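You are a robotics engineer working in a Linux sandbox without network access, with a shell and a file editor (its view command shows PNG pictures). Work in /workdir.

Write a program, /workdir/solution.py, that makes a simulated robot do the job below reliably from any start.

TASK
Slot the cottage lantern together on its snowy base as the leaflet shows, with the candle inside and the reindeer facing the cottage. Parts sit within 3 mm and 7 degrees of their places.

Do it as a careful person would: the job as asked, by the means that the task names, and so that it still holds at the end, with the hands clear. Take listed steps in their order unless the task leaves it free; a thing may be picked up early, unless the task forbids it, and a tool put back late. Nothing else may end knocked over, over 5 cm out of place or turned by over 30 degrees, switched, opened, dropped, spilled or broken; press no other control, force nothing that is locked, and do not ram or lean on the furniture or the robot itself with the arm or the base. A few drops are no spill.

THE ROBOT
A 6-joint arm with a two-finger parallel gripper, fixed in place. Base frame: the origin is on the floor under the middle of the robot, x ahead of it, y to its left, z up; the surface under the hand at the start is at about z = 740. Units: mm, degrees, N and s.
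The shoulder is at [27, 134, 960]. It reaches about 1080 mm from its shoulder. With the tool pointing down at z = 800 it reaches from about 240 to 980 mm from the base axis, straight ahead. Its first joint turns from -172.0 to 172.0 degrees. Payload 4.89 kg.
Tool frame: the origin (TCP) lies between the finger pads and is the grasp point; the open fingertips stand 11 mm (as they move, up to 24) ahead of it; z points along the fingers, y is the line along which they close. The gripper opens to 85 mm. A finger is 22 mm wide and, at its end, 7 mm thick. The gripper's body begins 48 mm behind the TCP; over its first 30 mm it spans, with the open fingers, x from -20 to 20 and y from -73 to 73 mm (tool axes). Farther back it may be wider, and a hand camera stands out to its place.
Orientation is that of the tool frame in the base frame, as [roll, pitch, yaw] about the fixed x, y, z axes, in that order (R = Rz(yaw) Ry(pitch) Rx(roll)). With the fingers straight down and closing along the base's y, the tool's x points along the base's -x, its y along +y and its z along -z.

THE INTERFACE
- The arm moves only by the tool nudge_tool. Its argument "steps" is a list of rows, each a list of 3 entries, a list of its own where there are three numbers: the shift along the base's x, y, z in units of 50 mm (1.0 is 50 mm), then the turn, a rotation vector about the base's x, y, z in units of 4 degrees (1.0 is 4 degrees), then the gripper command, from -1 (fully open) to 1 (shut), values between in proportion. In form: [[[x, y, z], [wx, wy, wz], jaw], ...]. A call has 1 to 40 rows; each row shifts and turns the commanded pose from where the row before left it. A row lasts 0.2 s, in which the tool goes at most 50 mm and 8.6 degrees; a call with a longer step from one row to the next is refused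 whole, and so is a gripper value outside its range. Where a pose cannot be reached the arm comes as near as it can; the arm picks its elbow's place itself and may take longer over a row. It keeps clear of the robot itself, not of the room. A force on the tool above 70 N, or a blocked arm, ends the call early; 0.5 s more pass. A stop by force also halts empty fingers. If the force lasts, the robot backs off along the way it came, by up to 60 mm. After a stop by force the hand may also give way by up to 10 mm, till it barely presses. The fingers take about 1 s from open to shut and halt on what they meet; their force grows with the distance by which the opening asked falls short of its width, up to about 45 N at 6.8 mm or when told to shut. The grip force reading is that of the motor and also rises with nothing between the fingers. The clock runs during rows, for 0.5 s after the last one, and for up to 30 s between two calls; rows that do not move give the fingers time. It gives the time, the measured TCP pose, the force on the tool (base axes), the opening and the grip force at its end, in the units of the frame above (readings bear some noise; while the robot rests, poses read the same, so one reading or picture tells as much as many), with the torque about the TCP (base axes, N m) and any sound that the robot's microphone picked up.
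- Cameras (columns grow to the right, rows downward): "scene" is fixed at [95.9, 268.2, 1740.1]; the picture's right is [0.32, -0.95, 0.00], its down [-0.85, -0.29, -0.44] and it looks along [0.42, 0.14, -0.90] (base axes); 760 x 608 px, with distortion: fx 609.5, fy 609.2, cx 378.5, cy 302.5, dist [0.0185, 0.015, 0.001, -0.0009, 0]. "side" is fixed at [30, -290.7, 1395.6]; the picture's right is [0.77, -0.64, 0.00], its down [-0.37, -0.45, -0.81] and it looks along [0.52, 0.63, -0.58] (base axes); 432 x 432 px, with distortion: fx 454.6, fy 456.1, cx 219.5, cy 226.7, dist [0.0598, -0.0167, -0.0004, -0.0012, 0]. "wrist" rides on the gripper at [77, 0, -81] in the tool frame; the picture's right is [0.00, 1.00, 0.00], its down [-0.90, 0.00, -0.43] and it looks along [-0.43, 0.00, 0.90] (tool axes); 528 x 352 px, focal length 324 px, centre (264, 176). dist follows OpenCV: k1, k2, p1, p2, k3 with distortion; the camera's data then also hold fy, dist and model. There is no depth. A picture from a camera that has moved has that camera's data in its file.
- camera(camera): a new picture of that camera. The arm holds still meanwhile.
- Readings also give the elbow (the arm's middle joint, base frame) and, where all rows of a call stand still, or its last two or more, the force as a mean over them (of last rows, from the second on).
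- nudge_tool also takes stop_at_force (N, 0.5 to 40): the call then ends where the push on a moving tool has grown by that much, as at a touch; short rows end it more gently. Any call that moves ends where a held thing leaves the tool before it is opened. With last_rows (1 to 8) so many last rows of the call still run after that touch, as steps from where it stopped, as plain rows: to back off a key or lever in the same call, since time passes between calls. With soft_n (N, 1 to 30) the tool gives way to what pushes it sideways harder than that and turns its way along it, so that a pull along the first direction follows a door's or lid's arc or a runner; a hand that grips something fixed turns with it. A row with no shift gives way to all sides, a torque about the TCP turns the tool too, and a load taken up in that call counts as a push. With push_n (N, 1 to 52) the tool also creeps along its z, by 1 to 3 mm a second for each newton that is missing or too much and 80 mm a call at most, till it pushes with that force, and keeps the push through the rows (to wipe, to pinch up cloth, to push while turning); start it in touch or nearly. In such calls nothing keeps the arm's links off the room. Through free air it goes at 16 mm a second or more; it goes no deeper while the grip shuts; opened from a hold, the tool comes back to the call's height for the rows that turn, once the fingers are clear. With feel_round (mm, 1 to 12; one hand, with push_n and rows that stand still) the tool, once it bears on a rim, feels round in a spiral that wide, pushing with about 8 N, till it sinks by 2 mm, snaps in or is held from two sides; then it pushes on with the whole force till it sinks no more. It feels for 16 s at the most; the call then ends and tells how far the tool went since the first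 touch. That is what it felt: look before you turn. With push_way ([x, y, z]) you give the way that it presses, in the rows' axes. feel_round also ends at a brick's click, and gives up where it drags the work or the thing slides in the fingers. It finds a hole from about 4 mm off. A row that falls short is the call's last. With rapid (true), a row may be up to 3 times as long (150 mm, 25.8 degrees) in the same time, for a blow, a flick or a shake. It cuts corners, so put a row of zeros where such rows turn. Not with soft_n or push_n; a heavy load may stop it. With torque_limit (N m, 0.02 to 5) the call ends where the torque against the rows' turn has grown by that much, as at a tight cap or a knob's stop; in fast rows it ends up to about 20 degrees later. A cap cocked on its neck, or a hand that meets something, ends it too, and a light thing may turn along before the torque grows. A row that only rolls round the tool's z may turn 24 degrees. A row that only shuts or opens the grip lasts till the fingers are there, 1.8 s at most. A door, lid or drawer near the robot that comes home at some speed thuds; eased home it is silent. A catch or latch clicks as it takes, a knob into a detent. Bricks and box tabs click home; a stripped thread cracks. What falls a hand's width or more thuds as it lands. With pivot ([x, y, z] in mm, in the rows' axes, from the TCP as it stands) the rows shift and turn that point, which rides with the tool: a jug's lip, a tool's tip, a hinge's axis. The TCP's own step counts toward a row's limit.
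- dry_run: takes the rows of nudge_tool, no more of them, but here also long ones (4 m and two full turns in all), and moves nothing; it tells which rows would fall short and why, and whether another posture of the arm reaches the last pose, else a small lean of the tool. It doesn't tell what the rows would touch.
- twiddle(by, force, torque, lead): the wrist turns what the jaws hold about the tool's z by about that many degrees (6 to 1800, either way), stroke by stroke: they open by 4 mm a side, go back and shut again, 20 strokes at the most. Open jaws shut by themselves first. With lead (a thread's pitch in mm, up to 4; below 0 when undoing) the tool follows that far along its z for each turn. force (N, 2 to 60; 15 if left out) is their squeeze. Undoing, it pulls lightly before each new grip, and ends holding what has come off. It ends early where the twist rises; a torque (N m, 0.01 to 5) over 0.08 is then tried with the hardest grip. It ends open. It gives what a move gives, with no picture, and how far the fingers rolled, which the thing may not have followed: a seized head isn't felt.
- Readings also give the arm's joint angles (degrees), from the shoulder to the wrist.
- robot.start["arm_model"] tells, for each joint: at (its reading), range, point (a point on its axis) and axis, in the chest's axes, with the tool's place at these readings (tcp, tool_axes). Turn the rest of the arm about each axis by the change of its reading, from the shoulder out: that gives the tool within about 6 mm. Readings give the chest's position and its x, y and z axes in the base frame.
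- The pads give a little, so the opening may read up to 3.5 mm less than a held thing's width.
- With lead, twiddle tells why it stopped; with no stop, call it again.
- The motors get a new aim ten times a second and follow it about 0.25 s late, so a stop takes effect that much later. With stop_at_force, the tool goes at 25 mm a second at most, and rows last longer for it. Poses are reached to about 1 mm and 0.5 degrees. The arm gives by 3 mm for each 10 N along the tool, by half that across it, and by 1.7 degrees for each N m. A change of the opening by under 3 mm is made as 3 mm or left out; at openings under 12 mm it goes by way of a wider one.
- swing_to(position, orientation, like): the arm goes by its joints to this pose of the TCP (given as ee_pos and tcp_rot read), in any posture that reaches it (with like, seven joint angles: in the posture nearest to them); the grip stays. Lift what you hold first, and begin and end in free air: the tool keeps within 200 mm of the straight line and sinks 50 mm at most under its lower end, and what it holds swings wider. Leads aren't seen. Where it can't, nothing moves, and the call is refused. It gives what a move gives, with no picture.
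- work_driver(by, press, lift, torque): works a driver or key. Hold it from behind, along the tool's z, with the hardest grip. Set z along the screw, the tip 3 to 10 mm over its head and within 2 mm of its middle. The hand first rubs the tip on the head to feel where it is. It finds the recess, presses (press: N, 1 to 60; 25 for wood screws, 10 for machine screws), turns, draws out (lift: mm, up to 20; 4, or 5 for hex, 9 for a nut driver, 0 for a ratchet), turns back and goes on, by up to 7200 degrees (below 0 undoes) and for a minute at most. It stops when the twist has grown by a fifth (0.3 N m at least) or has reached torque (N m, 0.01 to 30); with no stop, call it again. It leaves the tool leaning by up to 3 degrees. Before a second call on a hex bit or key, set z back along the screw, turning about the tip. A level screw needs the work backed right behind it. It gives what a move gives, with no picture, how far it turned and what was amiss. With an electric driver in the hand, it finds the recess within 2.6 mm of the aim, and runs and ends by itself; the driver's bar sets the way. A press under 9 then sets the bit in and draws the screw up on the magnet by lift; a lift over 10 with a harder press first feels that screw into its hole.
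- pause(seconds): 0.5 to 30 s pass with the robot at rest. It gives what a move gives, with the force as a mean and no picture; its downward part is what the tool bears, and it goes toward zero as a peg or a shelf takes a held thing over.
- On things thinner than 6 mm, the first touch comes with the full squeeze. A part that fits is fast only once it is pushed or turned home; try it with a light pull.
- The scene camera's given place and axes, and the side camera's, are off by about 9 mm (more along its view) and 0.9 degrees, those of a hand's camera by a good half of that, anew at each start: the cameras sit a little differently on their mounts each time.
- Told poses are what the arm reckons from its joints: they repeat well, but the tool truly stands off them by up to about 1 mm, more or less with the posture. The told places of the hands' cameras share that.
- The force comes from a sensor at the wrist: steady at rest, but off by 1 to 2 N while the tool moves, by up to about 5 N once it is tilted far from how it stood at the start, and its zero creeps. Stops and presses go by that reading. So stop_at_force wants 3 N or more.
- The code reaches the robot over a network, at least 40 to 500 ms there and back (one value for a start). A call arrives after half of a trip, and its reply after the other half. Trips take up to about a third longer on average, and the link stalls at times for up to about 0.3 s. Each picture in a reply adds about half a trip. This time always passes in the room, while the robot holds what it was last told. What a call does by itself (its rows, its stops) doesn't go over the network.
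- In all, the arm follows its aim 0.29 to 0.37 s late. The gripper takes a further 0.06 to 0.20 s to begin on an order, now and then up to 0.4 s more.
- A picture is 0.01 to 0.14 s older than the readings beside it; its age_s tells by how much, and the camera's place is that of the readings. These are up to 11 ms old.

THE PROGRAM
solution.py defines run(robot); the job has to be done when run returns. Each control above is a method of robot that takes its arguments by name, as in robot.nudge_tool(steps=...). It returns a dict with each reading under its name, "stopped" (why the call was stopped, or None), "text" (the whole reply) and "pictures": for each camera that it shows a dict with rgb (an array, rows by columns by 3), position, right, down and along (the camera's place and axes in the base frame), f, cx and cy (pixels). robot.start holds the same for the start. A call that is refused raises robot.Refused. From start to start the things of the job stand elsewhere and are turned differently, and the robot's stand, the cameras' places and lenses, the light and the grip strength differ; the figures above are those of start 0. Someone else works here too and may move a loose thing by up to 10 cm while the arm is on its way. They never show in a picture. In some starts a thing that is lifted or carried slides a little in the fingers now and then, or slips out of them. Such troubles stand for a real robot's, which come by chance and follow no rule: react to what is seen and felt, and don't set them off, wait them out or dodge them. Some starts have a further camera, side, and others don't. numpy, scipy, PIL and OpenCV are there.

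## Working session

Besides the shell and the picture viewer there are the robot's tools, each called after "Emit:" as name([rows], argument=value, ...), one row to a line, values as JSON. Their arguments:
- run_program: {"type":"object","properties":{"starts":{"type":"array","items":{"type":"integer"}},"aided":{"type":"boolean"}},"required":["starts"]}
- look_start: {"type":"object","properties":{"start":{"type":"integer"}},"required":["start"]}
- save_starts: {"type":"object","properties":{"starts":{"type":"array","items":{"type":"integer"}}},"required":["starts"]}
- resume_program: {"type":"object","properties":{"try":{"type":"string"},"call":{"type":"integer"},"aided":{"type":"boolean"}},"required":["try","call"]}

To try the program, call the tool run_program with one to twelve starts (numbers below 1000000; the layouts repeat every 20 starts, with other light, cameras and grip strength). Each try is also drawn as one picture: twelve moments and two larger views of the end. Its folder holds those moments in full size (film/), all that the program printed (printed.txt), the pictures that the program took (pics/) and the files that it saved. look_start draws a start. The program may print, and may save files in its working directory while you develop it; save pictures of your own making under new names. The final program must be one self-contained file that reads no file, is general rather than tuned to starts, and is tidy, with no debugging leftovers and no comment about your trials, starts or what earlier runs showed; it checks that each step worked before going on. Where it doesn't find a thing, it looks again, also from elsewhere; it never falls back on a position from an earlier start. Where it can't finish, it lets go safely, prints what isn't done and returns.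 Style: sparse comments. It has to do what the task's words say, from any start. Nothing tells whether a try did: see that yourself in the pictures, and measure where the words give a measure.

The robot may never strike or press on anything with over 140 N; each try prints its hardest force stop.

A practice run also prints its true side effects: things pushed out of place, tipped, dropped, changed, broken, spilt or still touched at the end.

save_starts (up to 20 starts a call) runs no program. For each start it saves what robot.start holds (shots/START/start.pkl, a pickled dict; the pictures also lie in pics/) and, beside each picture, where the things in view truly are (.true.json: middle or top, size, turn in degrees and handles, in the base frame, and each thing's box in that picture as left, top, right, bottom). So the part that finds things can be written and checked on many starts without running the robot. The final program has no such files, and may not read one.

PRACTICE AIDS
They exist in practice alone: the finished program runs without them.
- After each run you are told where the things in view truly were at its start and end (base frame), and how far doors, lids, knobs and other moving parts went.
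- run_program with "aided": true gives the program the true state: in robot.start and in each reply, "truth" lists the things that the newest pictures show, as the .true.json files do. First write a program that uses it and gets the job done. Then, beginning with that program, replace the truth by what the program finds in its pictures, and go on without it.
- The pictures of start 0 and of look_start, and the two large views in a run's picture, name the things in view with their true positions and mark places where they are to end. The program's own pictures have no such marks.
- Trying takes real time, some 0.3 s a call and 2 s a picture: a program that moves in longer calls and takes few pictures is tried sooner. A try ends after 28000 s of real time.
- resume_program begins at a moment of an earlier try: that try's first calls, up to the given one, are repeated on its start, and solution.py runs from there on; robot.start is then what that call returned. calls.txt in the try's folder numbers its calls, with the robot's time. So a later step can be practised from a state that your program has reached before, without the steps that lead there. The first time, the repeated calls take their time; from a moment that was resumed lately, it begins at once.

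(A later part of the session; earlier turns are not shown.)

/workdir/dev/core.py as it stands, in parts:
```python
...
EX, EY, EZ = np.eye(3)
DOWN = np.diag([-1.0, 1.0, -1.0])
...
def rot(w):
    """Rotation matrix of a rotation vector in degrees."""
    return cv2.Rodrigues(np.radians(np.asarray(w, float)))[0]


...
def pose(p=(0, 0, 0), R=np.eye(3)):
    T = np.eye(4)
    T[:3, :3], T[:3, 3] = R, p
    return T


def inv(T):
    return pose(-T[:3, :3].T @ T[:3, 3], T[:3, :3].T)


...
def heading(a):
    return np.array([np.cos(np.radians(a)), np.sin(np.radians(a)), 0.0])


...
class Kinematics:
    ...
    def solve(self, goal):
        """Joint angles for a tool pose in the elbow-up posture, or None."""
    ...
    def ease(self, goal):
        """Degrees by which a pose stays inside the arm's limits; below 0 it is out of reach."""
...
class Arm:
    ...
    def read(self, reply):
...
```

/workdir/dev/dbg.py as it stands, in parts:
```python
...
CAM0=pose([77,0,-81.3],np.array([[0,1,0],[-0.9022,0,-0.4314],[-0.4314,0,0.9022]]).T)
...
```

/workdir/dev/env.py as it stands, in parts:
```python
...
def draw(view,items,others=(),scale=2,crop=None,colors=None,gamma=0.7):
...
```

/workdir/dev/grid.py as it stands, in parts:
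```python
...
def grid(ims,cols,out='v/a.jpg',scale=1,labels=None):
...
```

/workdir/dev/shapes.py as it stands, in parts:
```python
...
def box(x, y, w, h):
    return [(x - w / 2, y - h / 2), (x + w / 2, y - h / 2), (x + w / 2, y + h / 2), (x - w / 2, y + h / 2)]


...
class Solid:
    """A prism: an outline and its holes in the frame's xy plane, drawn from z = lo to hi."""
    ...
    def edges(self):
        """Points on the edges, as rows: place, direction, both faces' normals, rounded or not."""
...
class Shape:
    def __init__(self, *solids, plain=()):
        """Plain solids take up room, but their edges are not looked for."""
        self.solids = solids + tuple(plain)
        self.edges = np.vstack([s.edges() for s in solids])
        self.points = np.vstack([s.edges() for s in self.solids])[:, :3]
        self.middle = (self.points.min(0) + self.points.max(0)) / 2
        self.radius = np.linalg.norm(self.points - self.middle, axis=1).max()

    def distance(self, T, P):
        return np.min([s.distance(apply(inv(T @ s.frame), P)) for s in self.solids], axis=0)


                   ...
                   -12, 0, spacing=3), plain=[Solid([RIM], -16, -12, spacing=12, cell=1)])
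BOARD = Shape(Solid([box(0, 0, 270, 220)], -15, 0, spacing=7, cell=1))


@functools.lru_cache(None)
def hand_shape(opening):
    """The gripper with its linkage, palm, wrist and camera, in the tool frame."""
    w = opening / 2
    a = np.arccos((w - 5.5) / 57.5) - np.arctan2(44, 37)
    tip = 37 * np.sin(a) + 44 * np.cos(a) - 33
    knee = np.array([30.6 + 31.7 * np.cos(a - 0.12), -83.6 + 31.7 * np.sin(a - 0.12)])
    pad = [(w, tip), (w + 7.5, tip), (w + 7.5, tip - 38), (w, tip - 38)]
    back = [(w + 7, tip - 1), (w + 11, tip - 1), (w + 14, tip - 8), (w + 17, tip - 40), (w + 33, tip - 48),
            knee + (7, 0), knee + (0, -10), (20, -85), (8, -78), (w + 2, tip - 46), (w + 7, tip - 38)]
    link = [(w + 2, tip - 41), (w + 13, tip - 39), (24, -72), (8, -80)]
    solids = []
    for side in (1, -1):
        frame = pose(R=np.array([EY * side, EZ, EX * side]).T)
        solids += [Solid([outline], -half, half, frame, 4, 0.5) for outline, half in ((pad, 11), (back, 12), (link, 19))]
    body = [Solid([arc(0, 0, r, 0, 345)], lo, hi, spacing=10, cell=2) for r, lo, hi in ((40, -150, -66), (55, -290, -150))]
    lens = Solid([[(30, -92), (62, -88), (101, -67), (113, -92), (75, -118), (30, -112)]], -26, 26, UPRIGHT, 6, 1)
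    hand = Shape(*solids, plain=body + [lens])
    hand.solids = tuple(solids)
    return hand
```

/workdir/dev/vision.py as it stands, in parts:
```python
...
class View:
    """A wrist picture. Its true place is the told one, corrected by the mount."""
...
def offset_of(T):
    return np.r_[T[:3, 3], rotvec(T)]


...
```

```bash
cd /workdir && cat dev/vision.py && cat dev/dbg.py dev/env.py dev/grid.py dev/e6.py dev/t1.py
```

```text
# ---------------------------------------------------------------- seeing

def edge_field(rgb, blur):
    """Edge direction as a doubled angle, scaled by a soft measure of the contrast."""
    img = cv2.GaussianBlur(rgb, (0, 0), 0.7)
    gx, gy = (cv2.Sobel(img, cv2.CV_32F, dx, 1 - dx, scale=1 / 8) for dx in (1, 0))
    z = np.dstack([(gx * gx - gy * gy).mean(2), (2 * gx * gy).mean(2)])
    size = np.linalg.norm(z, axis=2, keepdims=True) + 1e-6
    return cv2.GaussianBlur(z / size * np.minimum(1, np.sqrt(np.sqrt(size) / 25)) * size / (size + 3), (0, 0), blur)


def sample(img, uv):
    uv = uv.astype(np.float32)
    return cv2.remap(img, uv[..., 0], uv[..., 1], cv2.INTER_LINEAR, borderMode=cv2.BORDER_CONSTANT)


class View:
    """A wrist picture. Its true place is the told one, corrected by the mount."""

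    def __init__(self, picture, tool, opening, mount):
        u, _, v = np.linalg.svd(np.array([picture["right"], picture["down"], picture["along"]], float).T)
        self.told, self.tool, self.mount = pose(picture["position"], u @ v), tool, mount
        self.rgb = np.ascontiguousarray(picture["rgb"][..., :3], np.float32)
        self.size = np.array(self.rgb.shape[1::-1])
        self.f, self.centre = picture["f"], np.array([picture["cx"], picture["cy"]]) - 0.5
        self.hand = hand_shape(int(np.clip(round(opening), 0, 85)))
        self.fields = {}

    @property
    def cam(self):
        return self.told @ self.mount

    def project(self, P):
        Q = apply(inv(self.cam), P)
        return Q[..., :2] / np.maximum(Q[..., 2:], 1) * self.f + self.centre

    def field(self, blur):
        if blur not in self.fields:
            self.fields[blur] = edge_field(self.rgb, blur)
        return self.fields[blur]

    def sees(self, P, others):
        uv, eye = self.project(P), self.cam[:3, 3]
        ok = ((uv > 3) & (uv < self.size - 4)).all(1)
        for shape, T in list(others) + [(self.hand, self.tool)]:
            for solid in shape.solids:
                if ok.any():
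                    back = inv(T @ solid.frame)
                    ok[ok] = ~solid.hides(apply(back, eye), apply(back, P[ok]))
        return ok

    def edges(self, shape, T, others):
        """The shape's edge points that show, with their normals in the picture."""
        e = shape.edges
        ray = unit(apply(inv(T), self.cam[:3, 3]) - e[:, :3])
        a, b = (ray * e[:, 6:9]).sum(1) > 0, (ray * e[:, 9:12]).sum(1) > 0
        e = e[np.where(e[:, 12] > 0, a != b, a | b) & (np.abs((ray * e[:, 3:6]).sum(1)) < 0.985)]
        e = e[self.sees(apply(T, e[:, :3]), [(shape, T)] + list(others))]
        along = self.project(apply(T, e[:, :3] + 0.2 * e[:, 3:6])) - self.project(apply(T, e[:, :3]))
        return e[:, :3], unit(along[:, ::-1] * [1, -1])

    def nearest_edge(self, uv, normals, reach):
        """For each point, the place of the likeliest edge along its normal, and whether there is one."""
        s = np.arange(-reach - 2, reach + 2.1, 0.5)
        line = uv[:, None] + s[None, :, None] * normals[:, None]
        side = (normals[:, ::-1] * [1, -1])[:, None]
        profile = sum(sample(self.rgb, np.clip(line + k * side, 0, self.size - 1)) for k in (-1, 0, 1)) / 3
        slope = ndimage.gaussian_filter1d(profile, 1.0, axis=1, order=1) * 2
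        g = np.sqrt((slope ** 2).mean(2))
        a, b, c = g[:, :-2], g[:, 1:-1], g[:, 2:]
        s = s[1:-1]
        worth = np.sqrt(b) * np.exp(-0.5 * (s / reach) ** 2) * ((b > a) & (b >= c) & (b > 3) & (np.abs(s) <= reach))
        i, rows = worth.argmax(1), np.arange(len(uv))
        a, b, c = a[rows, i], b[rows, i], c[rows, i]
        offset = s[i] + 0.25 * np.clip((a - c) / np.minimum(a - 2 * b + c, -1e-6), -1, 1)
        return uv + offset[:, None] * normals, worth[rows, i] > 0

    def slopes(self, T, P, normals):
        """Pixels along the normals for each mm and degree that the shape, or the camera, moves."""
        M = inv(self.cam) @ T
        Q = apply(M, P)
        g = self.f / Q[:, 2:] * np.c_[normals, -(normals * Q[:, :2]).sum(1) / Q[:, 2]]
        h = g @ M[:3, :3]
        return np.c_[h, np.radians(np.cross(P, h))], -np.c_[g, np.radians(np.cross(Q, g))]


class Match:
    def __init__(self, T, share=0.0, count=0):
        self.T, self.share, self.count = T, share, count


def offset_of(T):
    return np.r_[T[:3, 3], rotvec(T)]


def fit(shape, T, views, sigma, others=(), reaches=(3, 2, 1.5, 1.5), prior=None):
    """Draws a pose onto the edges in the pictures. sigma: how far (mm, degrees) it may leave the prior."""
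    prior, stiff = T if prior is None else prior, 1 / np.array(sigma, float) ** 2
    for reach in reaches:
        pairs = []
        for view in views:
            P, n = view.edges(shape, T, others)
            if len(P):
                pairs.append((view, P, n) + view.nearest_edge(view.project(apply(T, P)), n, reach))
        if not pairs:
            return Match(T)
        for _ in range(3):
            H, b, near = np.diag(stiff), -stiff * offset_of(inv(prior) @ T), []
            for view, P, n, q, found in pairs:
                r = ((q - view.project(apply(T, P))) * n).sum(1)
                J, w = view.slopes(T, P, n)[0], found / (1 + (3 * r / reach) ** 2)
                H, b = H + J.T @ (J * w[:, None]), b + J.T @ (w * r)
                near.append(found & (np.abs(r) < 0.9))
            T = T @ twist(np.linalg.solve(H, b))
    near = np.concatenate(near)
    return Match(T, near.mean(), len(near))


def hunt(shape, T, view, spans, others=(), keep=3):
    """The best poses on a grid round T; spans (mm, degrees) are in the shape's own axes."""
    P, n = view.edges(shape, T, others)
    if len(P) < 8:
        return [T]
    pick = np.unique(np.linspace(0, len(P) - 1, 250).astype(int))
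    P, n = P[pick], n[pick]
    pixels = np.sqrt((view.slopes(T, P, n)[0] ** 2).mean(0)) * np.array(spans, float)
    blur = 1.0
    while np.prod(2 * np.ceil(pixels / blur / 1.2) + 1) > 12000:
        blur *= 1.5
    axes = [np.linspace(-s, s, 2 * int(k) + 1) for s, k in zip(spans, np.ceil(pixels / blur / 1.2))]
    shifts, turns = (np.stack(np.meshgrid(*a, indexing="ij"), -1).reshape(-1, 3) for a in (axes[:3], axes[3:]))
    wanted = np.c_[n[:, 0] ** 2 - n[:, 1] ** 2, 2 * n[:, 0] * n[:, 1]]
    scores = np.array([(sample(view.field(blur), view.project(apply(T, P @ rot(w).T + shifts[:, None]))) * wanted).sum(2).mean(1)
                       for w in turns]).reshape([len(a) for a in axes[3:] + axes[:3]])
    peaks = np.flatnonzero(scores == ndimage.maximum_filter(scores, 3, mode="nearest"))
    peaks = peaks[np.argsort(-scores.ravel()[peaks])[:keep]]
    return [T @ pose(shifts[i % len(shifts)], rot(turns[i // len(shifts)])) for i in peaks]


def locate(shape, T, views, spans, sigma, others=()):
    """A grid search in the last picture, then a fit in all of them."""
    starts = hunt(shape, T, views[-1], spans, others)
    return max((fit(shape, S, views, sigma, others, prior=T) for S in starts), key=lambda m: m.share)


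def calibrate(T, views, mount):
    """Finds how the camera sits on its mount, from pictures of the base. Gives the base's pose."""
    own = [inv(v.cam) @ fit(BASE, m.T, [v], [50] * 6).T for v, m in zip(views, T)]
    grid = np.array(box(0, 0, 150, 100))
    grid = np.c_[grid, np.zeros(4)]

    def misfit(x):
        B = T[0].T @ twist(x[6:])
        parts = [apply(v.told @ twist(x[:6]) @ o, grid) - apply(B, grid) for v, o in zip(views, own)]
        return np.r_[np.ravel(parts) / 0.2, x[:6] / [5, 5, 5, 0.5, 0.5, 0.5]]

    x = optimize.least_squares(misfit, np.zeros(12), loss="soft_l1").x
    mount[:] = twist(x[:6])
    return T[0].T @ twist(x[6:])
import pickle
np.set_printoptions(precision=2,suppress=True,linewidth=200)
LOG=[]
CAM0=pose([77,0,-81.3],np.array([[0,1,0],[-0.9022,0,-0.4314],[-0.4314,0,0.9022]]).T)
def snap(a,tag,cam='wrist'):
    d=a.robot.camera(camera=cam); pic=d['pictures'][cam]
    LOG.append(dict(tag=tag,pic=pic,T=a.T.copy(),truth=d.get('truth'),width=a.width,q=a.q))
    pickle.dump(LOG,open('log.pkl','wb'))
    return d
def lookpose(at,dist,az,el):
    h=heading(az); z=np.cos(np.radians(el))*h-np.sin(np.radians(el))*EZ
    x=np.cross(EZ,h); y=np.cross(z,x)
    return pose(np.array(at,float)-dist*z,np.array([x,y,z]).T)@inv(CAM0)
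def err(a,T=None):
    T=a.aim if T is None else T
    return np.r_[a.T[:3,3]-T[:3,3],rotvec(a.T[:3,:3]@T[:3,:3].T)]
def goto(a,T,z=930):
    p=a.aim[:3,3]; gs=[]
    if p[2]<z: gs.append(pose([p[0],p[1],z],a.aim[:3,:3]))
    if T[2,3]<z: gs.append(pose([T[0,3],T[1,3],z],T[:3,:3]))
    ok=a.move(*gs,T)
    if not ok: print('STOP',a.stopped)
import os,sys,glob,time,json
sys.path.insert(0,'/workdir/dev')
from grid import grid
for _f in ['core','shapes','vision','finding','dbg']:
    if os.path.exists(f'/workdir/dev/{_f}.py'): exec(compile(open(f'/workdir/dev/{_f}.py').read(),_f+'.py','exec'))
def draw(view,items,others=(),scale=2,crop=None,colors=None,gamma=0.7):
    im=cv2.resize((255*(view.rgb/255)**gamma).astype(np.uint8),None,fx=scale,fy=scale,interpolation=cv2.INTER_CUBIC); allp=[]
    for k,(sh,T) in enumerate(items):
        P,n=view.edges(sh,T,list(others)+[it for it in items if it[1] is not T])
        if not len(P): continue
        uv=view.project(apply(T,P)); q,ok=view.nearest_edge(uv,n,1.5); good=ok&(np.linalg.norm(q-uv,axis=1)<0.9); allp.append(uv)
        for p,g in zip((uv+.5)*scale-.5,good): cv2.circle(im,(int(round(p[0])),int(round(p[1]))),1 if scale>2 else 0 if scale<2 else 1,(0,255,0) if g else (0,80,255),-1)
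    if crop and allp:
        c=((np.vstack(allp).min(0)+np.vstack(allp).max(0))/2*scale).astype(int); w,h=crop
        x=int(np.clip(c[0]-w//2,0,im.shape[1]-w)); y=int(np.clip(c[1]-h//2,0,im.shape[0]-h)); im=im[y:y+h,x:x+w]
    return np.ascontiguousarray(im[::-1,::-1])
import pickle,sys,numpy as np,cv2
def grid(ims,cols,out='v/a.jpg',scale=1,labels=None):
    ims=[cv2.resize(np.ascontiguousarray(i),None,fx=scale,fy=scale,interpolation=cv2.INTER_CUBIC if scale>1 else cv2.INTER_AREA) for i in ims]
    H=max(i.shape[0] for i in ims);W=max(i.shape[1] for i in ims)
    rows=(len(ims)+cols-1)//cols
    g=np.zeros((rows*H,cols*W,3),np.uint8)
    for k,i in enumerate(ims):
        if labels is not None: cv2.putText(i,str(labels[k]),(3,14),0,0.5,(255,255,0),1)
        g[k//cols*H:k//cols*H+i.shape[0],k%cols*W:k%cols*W+i.shape[1]]=i
    cv2.imwrite(out,g[:,:,::-1],[1,92])
if __name__=='__main__':
    L=pickle.load(open(sys.argv[1]+'/log.pkl','rb'))
    idx=eval(sys.argv[2])
    grid([L[i]['pic']['rgb'][::-1,::-1] for i in idx],3,labels=[f"{i} {L[i]['tag']}" for i in idx])
def run(robot):
    a=Arm(robot); truth={}
    def note(d):
        for t in d.get('truth') or []: truth[(t['name'],t['centre'][1]//40 if t['name'] in('side wall','picket fence') else 0)]=t
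    note(robot.start)
    a.move(pose([a.T[0,3],a.T[1,3],1070],a.T[:3,:3]))
    def view(tag,at,dist,opts,z=930):
        rad=np.degrees(np.arctan2(at[1],at[0]))
        for az,el in opts:
            T=lookpose(at,dist,rad+az,el)
            if a.kin.ease(T)>0:
                a.aim=a.T.copy(); goto(a,T,z); note(snap(a,tag)); return
        print('no view',tag)
    for r,el,azs in ((470,80,(-5,28,60)),(760,66,(52,31,10,-11))):
        for az in azs: view('survey',heading(az)*r+[0,0,750],460,[(0,el),(0,el-8)])
    get=lambda n:np.array(truth[(n,0)]['centre'])
    B=get('snowy base')+[0,0,8]
    for o in [(0,52),(-90,64),(-45,90),(45,90),(90,64)]: view('base',B,230,[o,(o[0],o[1]-12),(o[0]/2,o[1]-12)],z=0)
    for n in ('chimney roof','dormer roof','battery candle'):
        view(n,get(n),210,[(0,80),(0,65),(0,55)]); view(n,get(n),210,[(50,60),(-50,60),(0,50)])
    for n in ('door gable','window gable','pointed fir half'):
        c=get(n); rad=np.degrees(np.arctan2(c[1],c[0])); az=truth[(n,0)]['yaw']+90-rad
        view(n,c,230,[(az,42),(az/2,42),(0,42)])
    a.move(shifted(a.aim,[0,0,80]))
    pickle.dump(truth,open('truth.pkl','wb'))
exec(open('/workdir/dev/env.py').read())
L=pickle.load(open('runs/004_start0/log.pkl','rb')); L7=pickle.load(open('runs/007_start0/log.pkl','rb'))
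M=pickle.load(open('dev/mount0.pkl','rb'))[0]; print(offset_of(M))
mount=np.eye(4)
V=[View(l['pic'],pose(l['p'],l['R']),85,mount) for l in L]
B0=pose([521,375,756],rot(EZ*-8)); t=time.time()
ms=[locate(BASE,B0,[v],[10,10,10,0,0,2],[20]*6) for v in V[:9]]; print([(round(m.share,2),m.count) for m in ms],time.time()-t)
B=calibrate(ms,V[:9],mount); print(offset_of(mount),offset_of(B))
ims=[draw(V[3],[(BASE,B)],crop=(700,460))]
def test(name,sh,T,vs,spans,sig=[5,5,5,3,3,5],oth=()):
    t=time.time(); m=locate(sh,T,vs,spans,sig,oth); print(name,round(m.share,2),m.count,offset_of(inv(T)@m.T),round(time.time()-t,2)); return m.T
Tc,Td=pickle.load(open('dev/roofs0.pkl','rb'))
for i in (13,14,15,16,17): T=test('chim',CHIMNEY_ROOF,Tc,[V[i]],[8,8,0,0,0,8])
ims.append(draw(V[16],[(CHIMNEY_ROOF,T)],scale=3,crop=(700,460)))
for i in (22,23,25): T=test('dorm',DORMER_ROOF,Td@pose(R=rot(EZ*180)),[V[i]],[8,8,0,0,0,8])
ims.append(draw(V[23],[(DORMER_ROOF,T)],scale=3,crop=(700,460)))
W=pose([513,555,743.4],rot(EZ*-97))
for i in (33,34,35): W2=test('wall',WALL,W,[V[i]],[8,8,0,0,0,3],[5,5,.3,.3,.3,3],[(BOARD,pose([491,623,755.4],rot(EZ*-97)))])
for i in (33,34,35,36): T=test('door',DOOR_GABLE,pose([565,549,755.4],rot(EZ*-97)),[V[i]],[8,8,0,0,0,3],[5,5,.3,.3,.3,3],[(WALL,W2),(BOARD,pose([491,623,755.4],rot(EZ*-97)))])
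for i in (45,46): C=test('candle',CANDLE,pose([424,-18,755.4]),[V[i]],[8,8,0,0,0,0],[5,5,.3,.3,.3,.1])
ims.append(draw(V[45],[(CANDLE,C)],scale=4,crop=(700,460)))
for i in (0,1):
    v=View(L7[i]['pic'],L7[i]['T'],L7[i]['width'],mount); ims.append(draw(v,[(v.hand,v.tool),(DOOR_GABLE,shifted(T,[0,0,40*i]))],scale=2,crop=(700,460)))
grid(ims,2)
```

```bash
cd /workdir && cat > dev/t2.py <<'EOF'
exec(open('/workdir/dev/env.py').read())
s=sys.argv[1]
L=pickle.load(open(f'runs/008_start{s}/log.pkl','rb'))
print([l['tag'] for l in L])
grid([l['pic']['rgb'][::-1,::-1] for l in L[:12]],3,labels=[l['tag'] for l in L[:12]])
T=pickle.load(open(f'runs/008_start{s}/truth.pkl','rb'))
for k,t in T.items(): print(k,{a:b for a,b in t.items() if a not in('name','box')})
EOF
python3 dev/t2.py 21
```

```text
['survey', 'survey', 'survey', 'survey', 'survey', 'survey', 'survey', 'base', 'base', 'base', 'base', 'base', 'chimney roof', 'chimney roof', 'dormer roof', 'dormer roof', 'battery candle', 'battery candle', 'door gable', 'window gable', 'pointed fir half']
('snowy base', 0) {'centre': [539.0, 193.0, 748.0], 'size': [204.0, 144.0, 16.0], 'yaw': -152.0, 'tilt': 0, 'foot_top_z': [740.0, 756.0]}
('battery candle', 0) {'centre': [764.0, -147.0, 758.0], 'size': [36.0, 36.0, 52.0], 'yaw': -89.0, 'tilt': 90, 'foot_top_z': [737.0, 778.0]}
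('door gable', 0) {'centre': [682.0, 435.0, 796.0], 'size': [100.0, 4.0, 105.0], 'yaw': -90.0, 'tilt': 0, 'foot_top_z': [744.0, 849.0]}
('window gable', 0) {'centre': [682.0, 565.0, 796.0], 'size': [100.0, 4.0, 105.0], 'yaw': -90.0, 'tilt': 0, 'foot_top_z': [744.0, 849.0]}
('side wall', 14.0) {'centre': [630.0, 565.0, 772.0], 'size': [84.0, 4.0, 59.0], 'yaw': -90.0, 'tilt': 0, 'foot_top_z': [743.0, 802.0]}
('side wall', 10.0) {'centre': [630.0, 435.0, 772.0], 'size': [84.0, 4.0, 59.0], 'yaw': -90.0, 'tilt': 0, 'foot_top_z': [743.0, 802.0]}
('dormer roof', 0) {'centre': [548.0, 566.0, 766.0], 'size': [79.0, 96.0, 23.0], 'yaw': -90.0, 'tilt': 0, 'foot_top_z': [755.0, 778.0]}
('chimney roof', 0) {'centre': [445.0, 425.0, 766.0], 'size': [79.0, 96.0, 35.0], 'yaw': 118.0, 'tilt': 8, 'foot_top_z': [740.0, 792.0]}
('tabbed fir half', 0) {'centre': [670.0, 18.0, 787.0], 'size': [56.0, 4.0, 87.0], 'yaw': -90.0, 'tilt': 0, 'foot_top_z': [744.0, 831.0]}
('pointed fir half', 0) {'centre': [670.0, -70.0, 789.0], 'size': [56.0, 4.0, 92.0], 'yaw': -90.0, 'tilt': 0, 'foot_top_z': [743.0, 835.0]}
('reindeer', 0) {'centre': [670.0, -155.0, 783.0], 'size': [46.0, 4.0, 78.0], 'yaw': -90.0, 'tilt': 0, 'foot_top_z': [744.0, 822.0]}
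('picket fence', -1.0) {'centre': [600.0, -20.0, 764.0], 'size': [47.0, 4.0, 40.0], 'yaw': -90.0, 'tilt': 0, 'foot_top_z': [744.0, 784.0]}
('picket fence', -3.0) {'centre': [600.0, -120.0, 764.0], 'size': [47.0, 4.0, 40.0], 'yaw': -90.0, 'tilt': 0, 'foot_top_z': [744.0, 784.0]}
('garden board', 0) {'centre': [600.0, -70.0, 747.0], 'size': [270.0, 220.0, 15.0], 'yaw': -90.0, 'tilt': 0, 'foot_top_z': [740.0, 755.0]}
('cottage lantern leaflet', 0) {'centre': [884.0, 233.0, 873.0], 'size': [420.0, 193.0, 265.0], 'yaw': -99.0, 'tilt': 0, 'foot_top_z': [740.0, 1005.0]}
('wall board', 0) {'centre': [600.0, 500.0, 747.0], 'size': [270.0, 220.0, 15.0], 'yaw': -90.0, 'tilt': 0, 'foot_top_z': [740.0, 755.0]}
```

View /workdir/v/a.jpg

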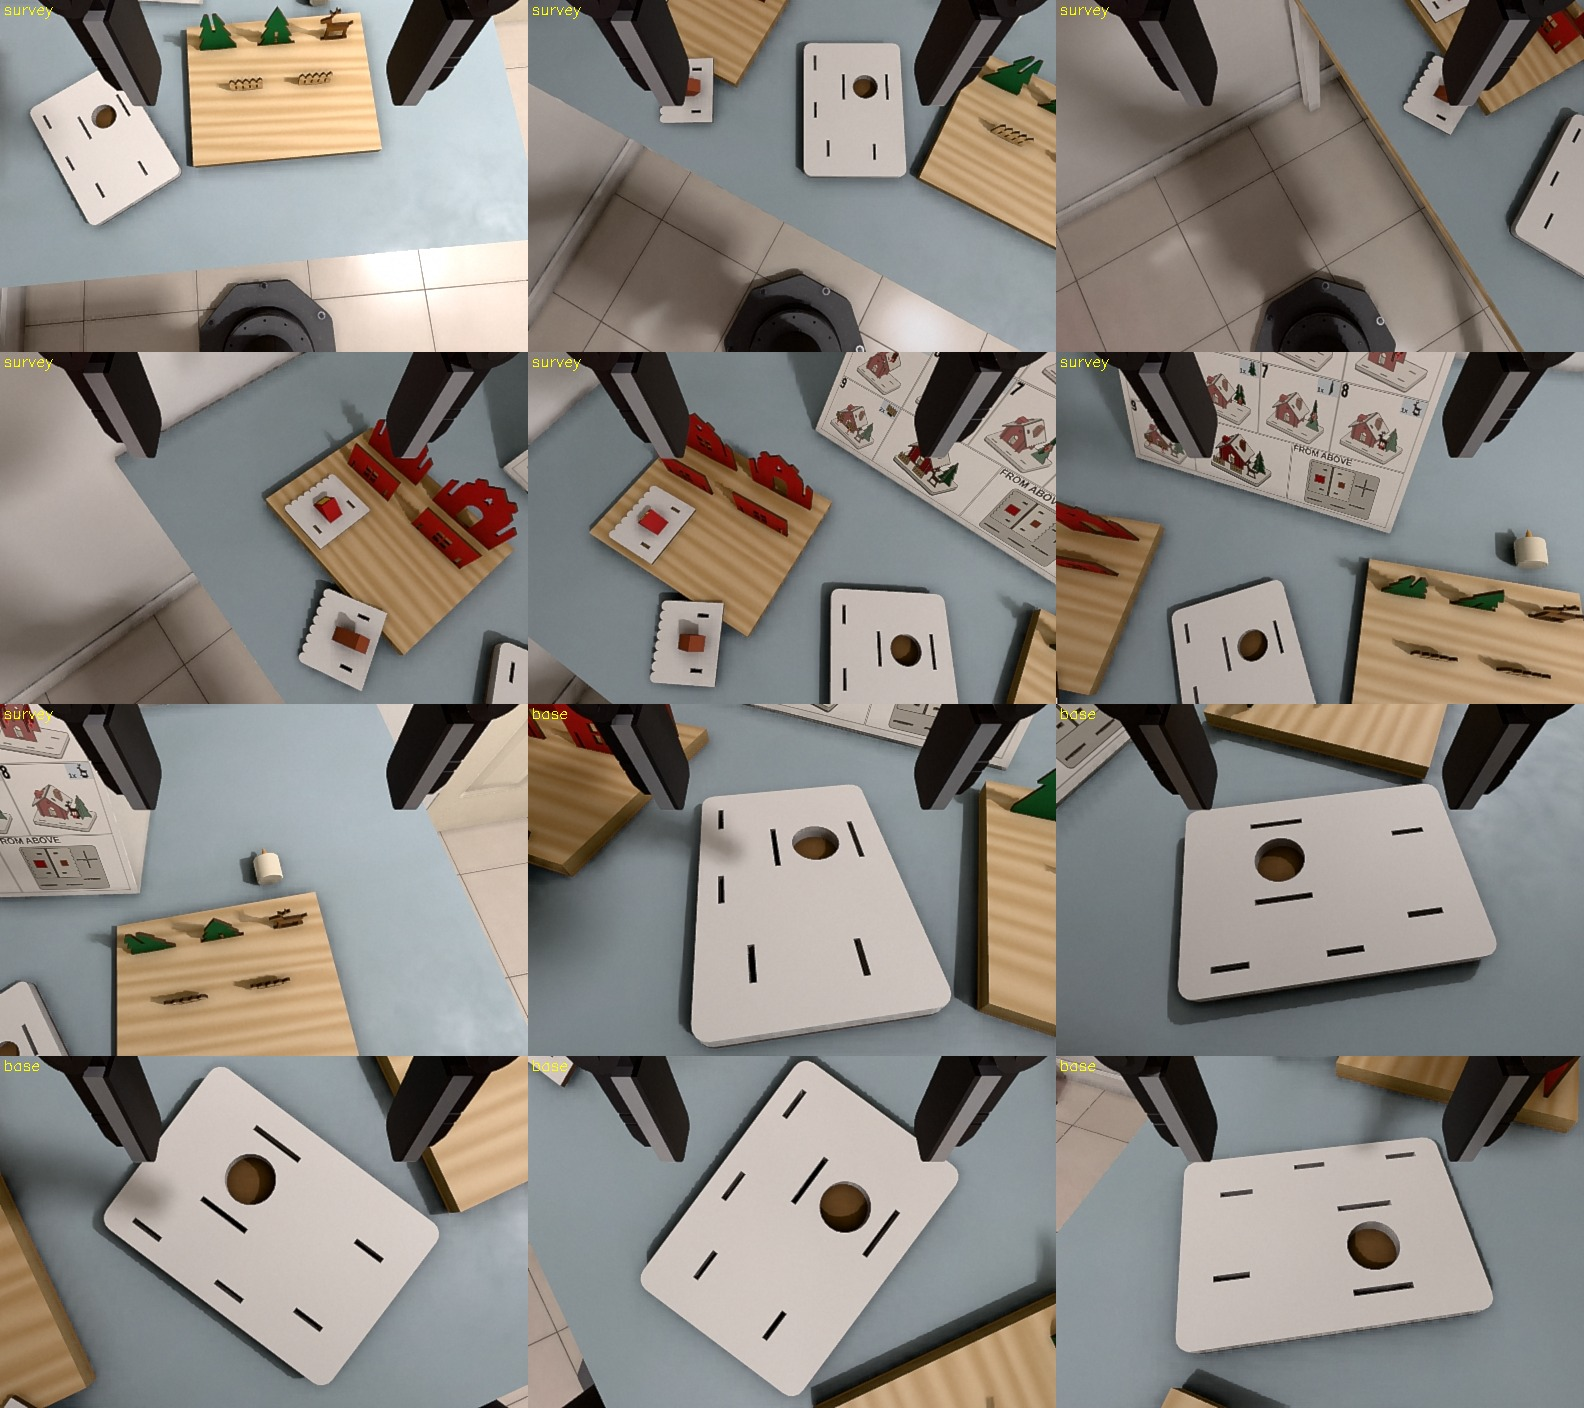

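```bash
cd /workdir && cat > dev/t3.py <<'EOF'
exec(open('/workdir/dev/env.py').read())
S=pickle.load(open('shots/1/start.pkl','rb'))
k=Kinematics(S); print(k.range,k.zero,k.points,k.axes, sep='\n')
p=S['pictures']['wrist']; print({a:b for a,b in p.items() if a!='rgb'}); print(S['ee_pos'],S['tcp_rot'])
L=pickle.load(open('runs/008_start21/log.pkl','rb'))
for l in L[:12]:
    v=View(l['pic'],l['T'],85,np.eye(4)); print(offset_of(inv(CAM0)@inv(l['T'])@v.told), l['q'])
for r in (250,300,350,400,900,920,940,960,980):
    print(r,[round(k.ease(pose(heading(30)*r+[0,0,z],DOWN)),0) for z in (780,850,930,1000,1070)], k.solve(pose(heading(30)*r+[0,0,800],DOWN)))
for s in range(20):
    t=[x for f in glob.glob(f'shots/{s}/pics/*.true.json') for x in (lambda j: j if isinstance(j,list) else j.get('things',j))(json.load(open(f)))]
    d={x['name']:x for x in t}
    print(s,[(n[:6],d[n]['centre'][:2],d[n]['yaw']) for n in ('cottage lantern leaflet','snowy base','wall board','garden board','battery candle') if n in d])
EOF
python3 dev/t3.py
```

```text
[[-170.  170.]
 [ -95.  112.]
 [   2.  164.]
 [ -66.  273.]
 [-170.  170.]
 [-175.  175.]]
[-10.91   0.88 105.64 106.53  90.02 -10.89]
[[  59.9   -0.1  960. ]
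 [  86.   135.4  960. ]
 [  67.6    5.5 1385. ]
 [ 436.6  -65.6 1273.5]
 [ 460.7   59.1 1273.5]
 [ 558.9   40.2 1173.5]]
[[ 0.    0.    1.  ]
 [ 0.19  0.98  0.  ]
 [ 0.19  0.98  0.  ]
 [-0.19 -0.98  0.  ]
 [-0.98  0.19 -0.  ]
 [ 0.   -0.   -1.  ]]
{'position': array([ 481.9,   39.7, 1113. ]), 'right': array([-0.,  1., -0.]), 'down': array([0.9 , 0.  , 0.43]), 'along': array([ 0.43, -0.  , -0.9 ]), 'f': 323.7, 'cx': 264.0, 'cy': 176.0, 'age_s': 0.016}
[558.9, 40.3, 1031.6] [-180.0, 0.0, -180.0]
[-0.06 -0.15 -0.19  0.3   0.01 -0.09] [-23.3  -8.5 101.1  78.   94.6 -17.5]
[ 0.59 -0.51 -0.21  0.13  0.15  0.04] [ 14.5  -6.8  99.5  77.2  93.8 -13.1]
[ 0.09 -0.35 -0.34  0.07  0.22  0.02] [50.  -3.8 96.9 77.9 92.6 -9.7]
[ 0.55 -0.59 -0.24  0.04  0.09 -0.03] [43.8 15.6 79.9 93.9 90.2 -8.3]
[ 0.69 -0.12 -0.22  0.2   0.   -0.08] [21.1 13.5 82.6 94.3 90.3 -9.8]
[ 0.39 -0.32 -0.44  0.23 -0.01 -0.1 ] [ -2.1  12.2  84.3  95.2  90.1 -12. ]
[ 0.19 -0.24 -0.46  0.21 -0.08 -0.11] [-24.9  12.5  83.9  94.7  90.8 -14.2]
[-0.25 -0.32 -0.19  0.24  0.17  0.08] [  3.8   4.7 133.8 150.6  86.7 -15.5]
[-0.87 -0.29 -0.34  0.16 -0.13 -0.13] [  9.7  13.4 116.4 130.2  90.4  80.2]
[-0.22 -0.28 -0.29  0.22 -0.04  0.  ] [ 0.  25.3 96.7 98.3 79.4 23. ]
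[ 0.39 -0.07 -0.29  0.12  0.15  0.03] [ 18.   26.   96.8 104.6 107.9 -43.7]
[ 0.37  0.37 -0.27  0.01  0.14 -0.01] [   4.3   13.1  116.8  130.2   89.8 -105.4]
250 [np.float64(-10.0), np.float64(-1.0), np.float64(11.0), np.float64(21.0), np.float64(31.0)] [ -3.33 -32.69 167.38 134.68  90.    -3.33]
300 [np.float64(-3.0), np.float64(4.0), np.float64(14.0), np.float64(23.0), np.float64(34.0)] [  4.48 -13.34 161.09 147.75  89.99   4.48]
350 [np.float64(5.0), np.float64(10.0), np.float64(18.0), np.float64(27.0), np.float64(37.0)] [  9.18  -3.05 153.96 150.9   89.99   9.18]
400 [np.float64(13.0), np.float64(17.0), np.float64(24.0), np.float64(32.0), np.float64(41.0)] [ 12.38   4.19 146.52 150.71  89.99  12.38]
900 [np.float64(32.0), np.float64(29.0), np.float64(22.0), np.float64(12.0), -99.0] [ 22.94  60.05  49.34 109.39  89.99  22.94]
920 [np.float64(25.0), np.float64(21.0), np.float64(13.0), np.float64(-2.0), -99.0] [ 23.1   63.65  42.13 105.79  89.99  23.11]
940 [np.float64(16.0), np.float64(12.0), np.float64(0.0), -99.0, -99.0] [ 23.26  68.03  33.3  101.32  89.99  23.26]
960 [np.float64(5.0), np.float64(-2.0), -99.0, -99.0, -99.0] [23.41 73.9  21.34 95.24 89.99 23.41]
980 [-99.0, -99.0, -99.0, -99.0, -99.0] None
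0 [('cottag', [791.0, 323.0], -85.0), ('snowy ', [521.0, 375.0], -8.0), ('garden', [515.0, 40.0], -96.0), ('batter', [424.0, -18.0], -146.0)]
1 [('cottag', [884.0, 233.0], -99.0), ('snowy ', [539.0, 193.0], -152.0), ('garden', [600.0, -70.0], -90.0), ('batter', [764.0, -147.0], -89.0)]
2 [('snowy ', [570.0, 295.0], -9.0), ('garden', [554.0, 13.0], -94.0), ('batter', [711.0, -37.0], -100.0)]
3 [('snowy ', [661.0, 195.0], -60.0), ('garden', [686.0, -87.0], -89.0), ('batter', [511.0, -101.0], 15.0)]
4 [('cottag', [765.0, 341.0], -91.0), ('snowy ', [435.0, 373.0], -30.0), ('garden', [524.0, 95.0], -91.0), ('batter', [363.0, 55.0], 172.0)]
5 [('snowy ', [569.0, 296.0], 12.0), ('garden', [550.0, 30.0], -90.0), ('batter', [559.0, -89.0], -153.0)]
6 [('snowy ', [629.0, 248.0], 179.0), ('garden', [648.0, -2.0], -84.0), ('batter', [549.0, -98.0], -178.0)]
7 [('snowy ', [625.0, 182.0], 156.0), ('garden', [692.0, -93.0], -88.0), ('batter', [860.0, -172.0], 92.0)]
8 [('snowy ', [698.0, 165.0], 107.0), ('garden', [704.0, -121.0], -100.0), ('batter', [735.0, -166.0], -9.0)]
9 [('cottag', [876.0, 398.0], -108.0), ('snowy ', [463.0, 347.0], -81.0), ('wall b', [552.0, 657.0], -88.0), ('garden', [572.0, 57.0], -95.0), ('batter', [507.0, 19.0], -85.0)]
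10 [('snowy ', [539.0, 266.0], 45.0), ('garden', [538.0, -24.0], -90.0), ('batter', [647.0, -125.0], 154.0)]
11 [('cottag', [765.0, 359.0], -91.0), ('snowy ', [517.0, 319.0], -22.0), ('garden', [522.0, 11.0], -88.0), ('batter', [343.0, 16.0], 3.0)]
12 [('cottag', [804.0, 247.0], -96.0), ('snowy ', [497.0, 295.0], 25.0), ('garden', [524.0, 17.0], -102.0), ('batter', [441.0, -52.0], -167.0)]
13 [('snowy ', [576.0, 132.0], -171.0), ('garden', [594.0, -111.0], -91.0), ('batter', [743.0, -212.0], -116.0)]
14 [('snowy ', [599.0, 219.0], 3.0), ('garden', [658.0, -43.0], -96.0), ('batter', [593.0, -86.0], 40.0)]
15 [('snowy ', [519.0, 257.0], -18.0), ('garden', [546.0, -95.0], -92.0), ('batter', [683.0, -123.0], 51.0)]
16 [('snowy ', [565.0, 216.0], 67.0), ('batter', [515.0, -179.0], -67.0)]
17 [('snowy ', [566.0, 342.0], 178.0), ('batter', [532.0, -70.0], -120.0)]
18 [('cottag', [868.0, 260.0], -71.0), ('snowy ', [549.0, 261.0], -152.0), ('garden', [548.0, -11.0], -93.0), ('batter', [705.0, -114.0], -89.0)]
19 [('cottag', [877.0, 221.0], -87.0), ('snowy ', [567.0, 298.0], -2.0), ('garden', [573.0, -9.0], -95.0), ('batter', [407.0, -39.0], -146.0)]
```

```bash
cd /workdir && cat > dev/t3.py <<'EOF'
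exec(open('/workdir/dev/env.py').read())
np.set_printoptions(precision=5)
for s in (0,1,2):
    S=pickle.load(open(f'shots/{s}/start.pkl','rb'))
    p=S['pictures']['wrist']; print({a:b for a,b in p.items() if a!='rgb'}); print(S['ee_pos'],S['tcp_rot'])
L=pickle.load(open('runs/008_start21/log.pkl','rb'))
print({a:b for a,b in L[3]['pic'].items() if a!='rgb'})
np.set_printoptions(precision=2)
for l in L[12:]:
    v=View(l['pic'],l['T'],85,np.eye(4)); print(offset_of(inv(CAM0)@inv(l['T'])@v.told), l['pic']['age_s'])
EOF
python3 dev/t3.py; head -30 runs/008_start21/calls.txt
```

```text
{'position': array([ 500.9,  265.8, 1152. ]), 'right': array([-0.0009,  1.    , -0.0005]), 'down': array([0.9022, 0.0011, 0.4314]), 'along': array([ 0.4314, -0.0001, -0.9022]), 'f': 323.7, 'cx': 264.0, 'cy': 176.0, 'age_s': 0.033}
[578.2, 265.5, 1070.5] [180.0, 0.0, 180.0]
{'position': array([ 481.9,   39.7, 1113. ]), 'right': array([-0.0013,  1.    , -0.0011]), 'down': array([0.9019, 0.0016, 0.4318]), 'along': array([ 0.4318, -0.0005, -0.9019]), 'f': 323.7, 'cx': 264.0, 'cy': 176.0, 'age_s': 0.016}
[558.9, 40.3, 1031.6] [-180.0, 0.0, -180.0]
{'position': array([ 532.3,  -87. , 1073.4]), 'right': array([0.0007, 1.    , 0.0002]), 'down': array([ 0.9028, -0.0008,  0.43  ]), 'along': array([ 0.43  , -0.0001, -0.9028]), 'f': 323.7, 'cx': 264.0, 'cy': 176.0, 'age_s': 0.046}
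[609.5, -86.8, 991.9] [-180.0, 0.0, 180.0]
{'position': array([ 352.7,  451.2, 1170.3]), 'right': array([-0.7898,  0.6135,  0.003 ]), 'down': array([0.5617, 0.7212, 0.4053]), 'along': array([ 0.2466,  0.3218, -0.9142]), 'f': 323.7, 'cx': 264.0, 'cy': 176.0, 'age_s': 0.032}
[ 0.16 -0.26 -0.51  0.14  0.08 -0.12] 0.024
[0.39 0.13 0.   0.02 0.16 0.07] 0.037
[ 0.22 -0.54 -0.39  0.07  0.1  -0.02] 0.03
[0.33 0.02 0.5  0.05 0.16 0.01] 0.019
[-0.05 -0.51 -0.3   0.14 -0.05 -0.14] 0.016
[ 0.56 -0.3  -0.09  0.19  0.11 -0.01] 0.018
[-0.27 -0.17 -0.37  0.19  0.06  0.  ] 0.017
[-0.31 -0.02 -0.29  0.24  0.15 -0.05] 0.044
[ 0.12 -0.3  -0.3   0.21 -0.01 -0.11] 0.02
1 1.2 s nudge_tool
2 2.8 s nudge_tool
3 3.0 s camera
4 5.5 s nudge_tool
5 5.6 s camera
6 7.9 s nudge_tool
7 8.1 s camera
8 10.2 s nudge_tool
9 10.4 s camera
10 12.5 s nudge_tool
11 12.7 s camera
12 14.8 s nudge_tool
13 14.9 s camera
14 17.1 s nudge_tool
15 17.2 s camera
16 20.1 s nudge_tool
17 20.3 s camera
18 23.8 s nudge_tool
19 24.0 s camera
20 26.7 s nudge_tool
21 26.9 s camera
22 31.0 s nudge_tool
23 31.1 s camera
24 33.9 s nudge_tool
25 34.0 s camera
26 37.9 s nudge_tool
27 38.1 s camera
28 41.6 s nudge_tool
29 41.8 s camera
30 45.3 s nudge_tool
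```

```bash
cd /workdir && python3 - <<'EOF'
s=open('dev/shapes.py').read()
s=s.replace('''        self.solids = solids + tuple(plain)
        self.edges = np.vstack([s.edges() for s in solids])
        self.points = np.vstack([s.edges() for s in self.solids])[:, :3]
''','''        self.solids, self.bulk = solids, solids + tuple(plain)
        self.edges = np.vstack([s.edges() for s in solids])
        self.points = np.vstack([s.edges() for s in self.bulk])[:, :3]
''')
s=s.replace("P)) for s in self.solids], axis=0)","P)) for s in self.bulk], axis=0)")
s=s.replace('''    hand = Shape(*solids, plain=body + [lens])
    hand.solids = tuple(solids)
    return hand''','''    return Shape(*solids, plain=body + [lens])''')
s=s.replace('''@functools.lru_cache(None)
def hand_shape(opening):
    """The gripper with its linkage, palm, wrist and camera, in the tool frame."""
    w = opening / 2
    a = np.arccos((w - 5.5) / 57.5) - np.arctan2(44, 37)
    tip = 37 * np.sin(a) + 44 * np.cos(a) - 33
''','''def linkage(opening):
    """The angle of the fingers' links, and how far their tips stand ahead of the TCP."""
    a = np.arccos((opening / 2 - 5.5) / 57.5) - np.arctan2(44, 37)
    return a, 37 * np.sin(a) + 44 * np.cos(a) - 33


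@functools.lru_cache(None)
def hand_shape(opening):
    """The gripper with its linkage, palm, wrist and camera, in the tool frame."""
    w, (a, tip) = opening / 2, linkage(opening)
''')
s=s.replace('''BOARD = Shape(''','''LEAFLET = Shape(Solid([box(0, 148.5, 420, 297)], -2, 0, pose(R=rot(EX * 63)), spacing=10, cell=2))
BOARD = Shape(''')
open('dev/shapes.py','w').write(s)
EOF
cat > dev/t3.py <<'EOF'
exec(open('/workdir/dev/env.py').read())
for o in (0,4,14,18,24,36,50,85): print(o,linkage(o))
print(len(hand_shape(4).points))
L=pickle.load(open('runs/008_start21/log.pkl','rb')); TR=pickle.load(open('runs/008_start21/truth.pkl','rb'))
t=TR[('cottage lantern leaflet',0)]
T=pose([*t['centre'][:2],740],rot(EZ*t['yaw']))@pose([0,-96,0])
V=[View(l['pic'],l['T'],85,np.eye(4)) for l in L]
grid([draw(V[i],[(LEAFLET,T)]) for i in (4,5,6,7)],2,scale=.75)
EOF
python3 dev/t3.py
```

```text
0 (np.float64(0.7949912264743676), np.float64(24.225531335872873))
4 (np.float64(0.7600998057592824), np.float64(24.382528973372743))
14 (np.float64(0.6731026734704125), np.float64(24.46956455952686))
18 (np.float64(0.6382853736840565), np.float64(24.382528973372743))
24 (np.float64(0.5859069558234006), np.float64(24.12062651560268))
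36 (np.float64(0.4800515307241372), np.float64(23.11425018410214))
50 (np.float64(0.35320018871528547), np.float64(21.08228695067124))
85 (np.float64(0.00015896642421941998), np.float64(11.005881201724215))
1526
```

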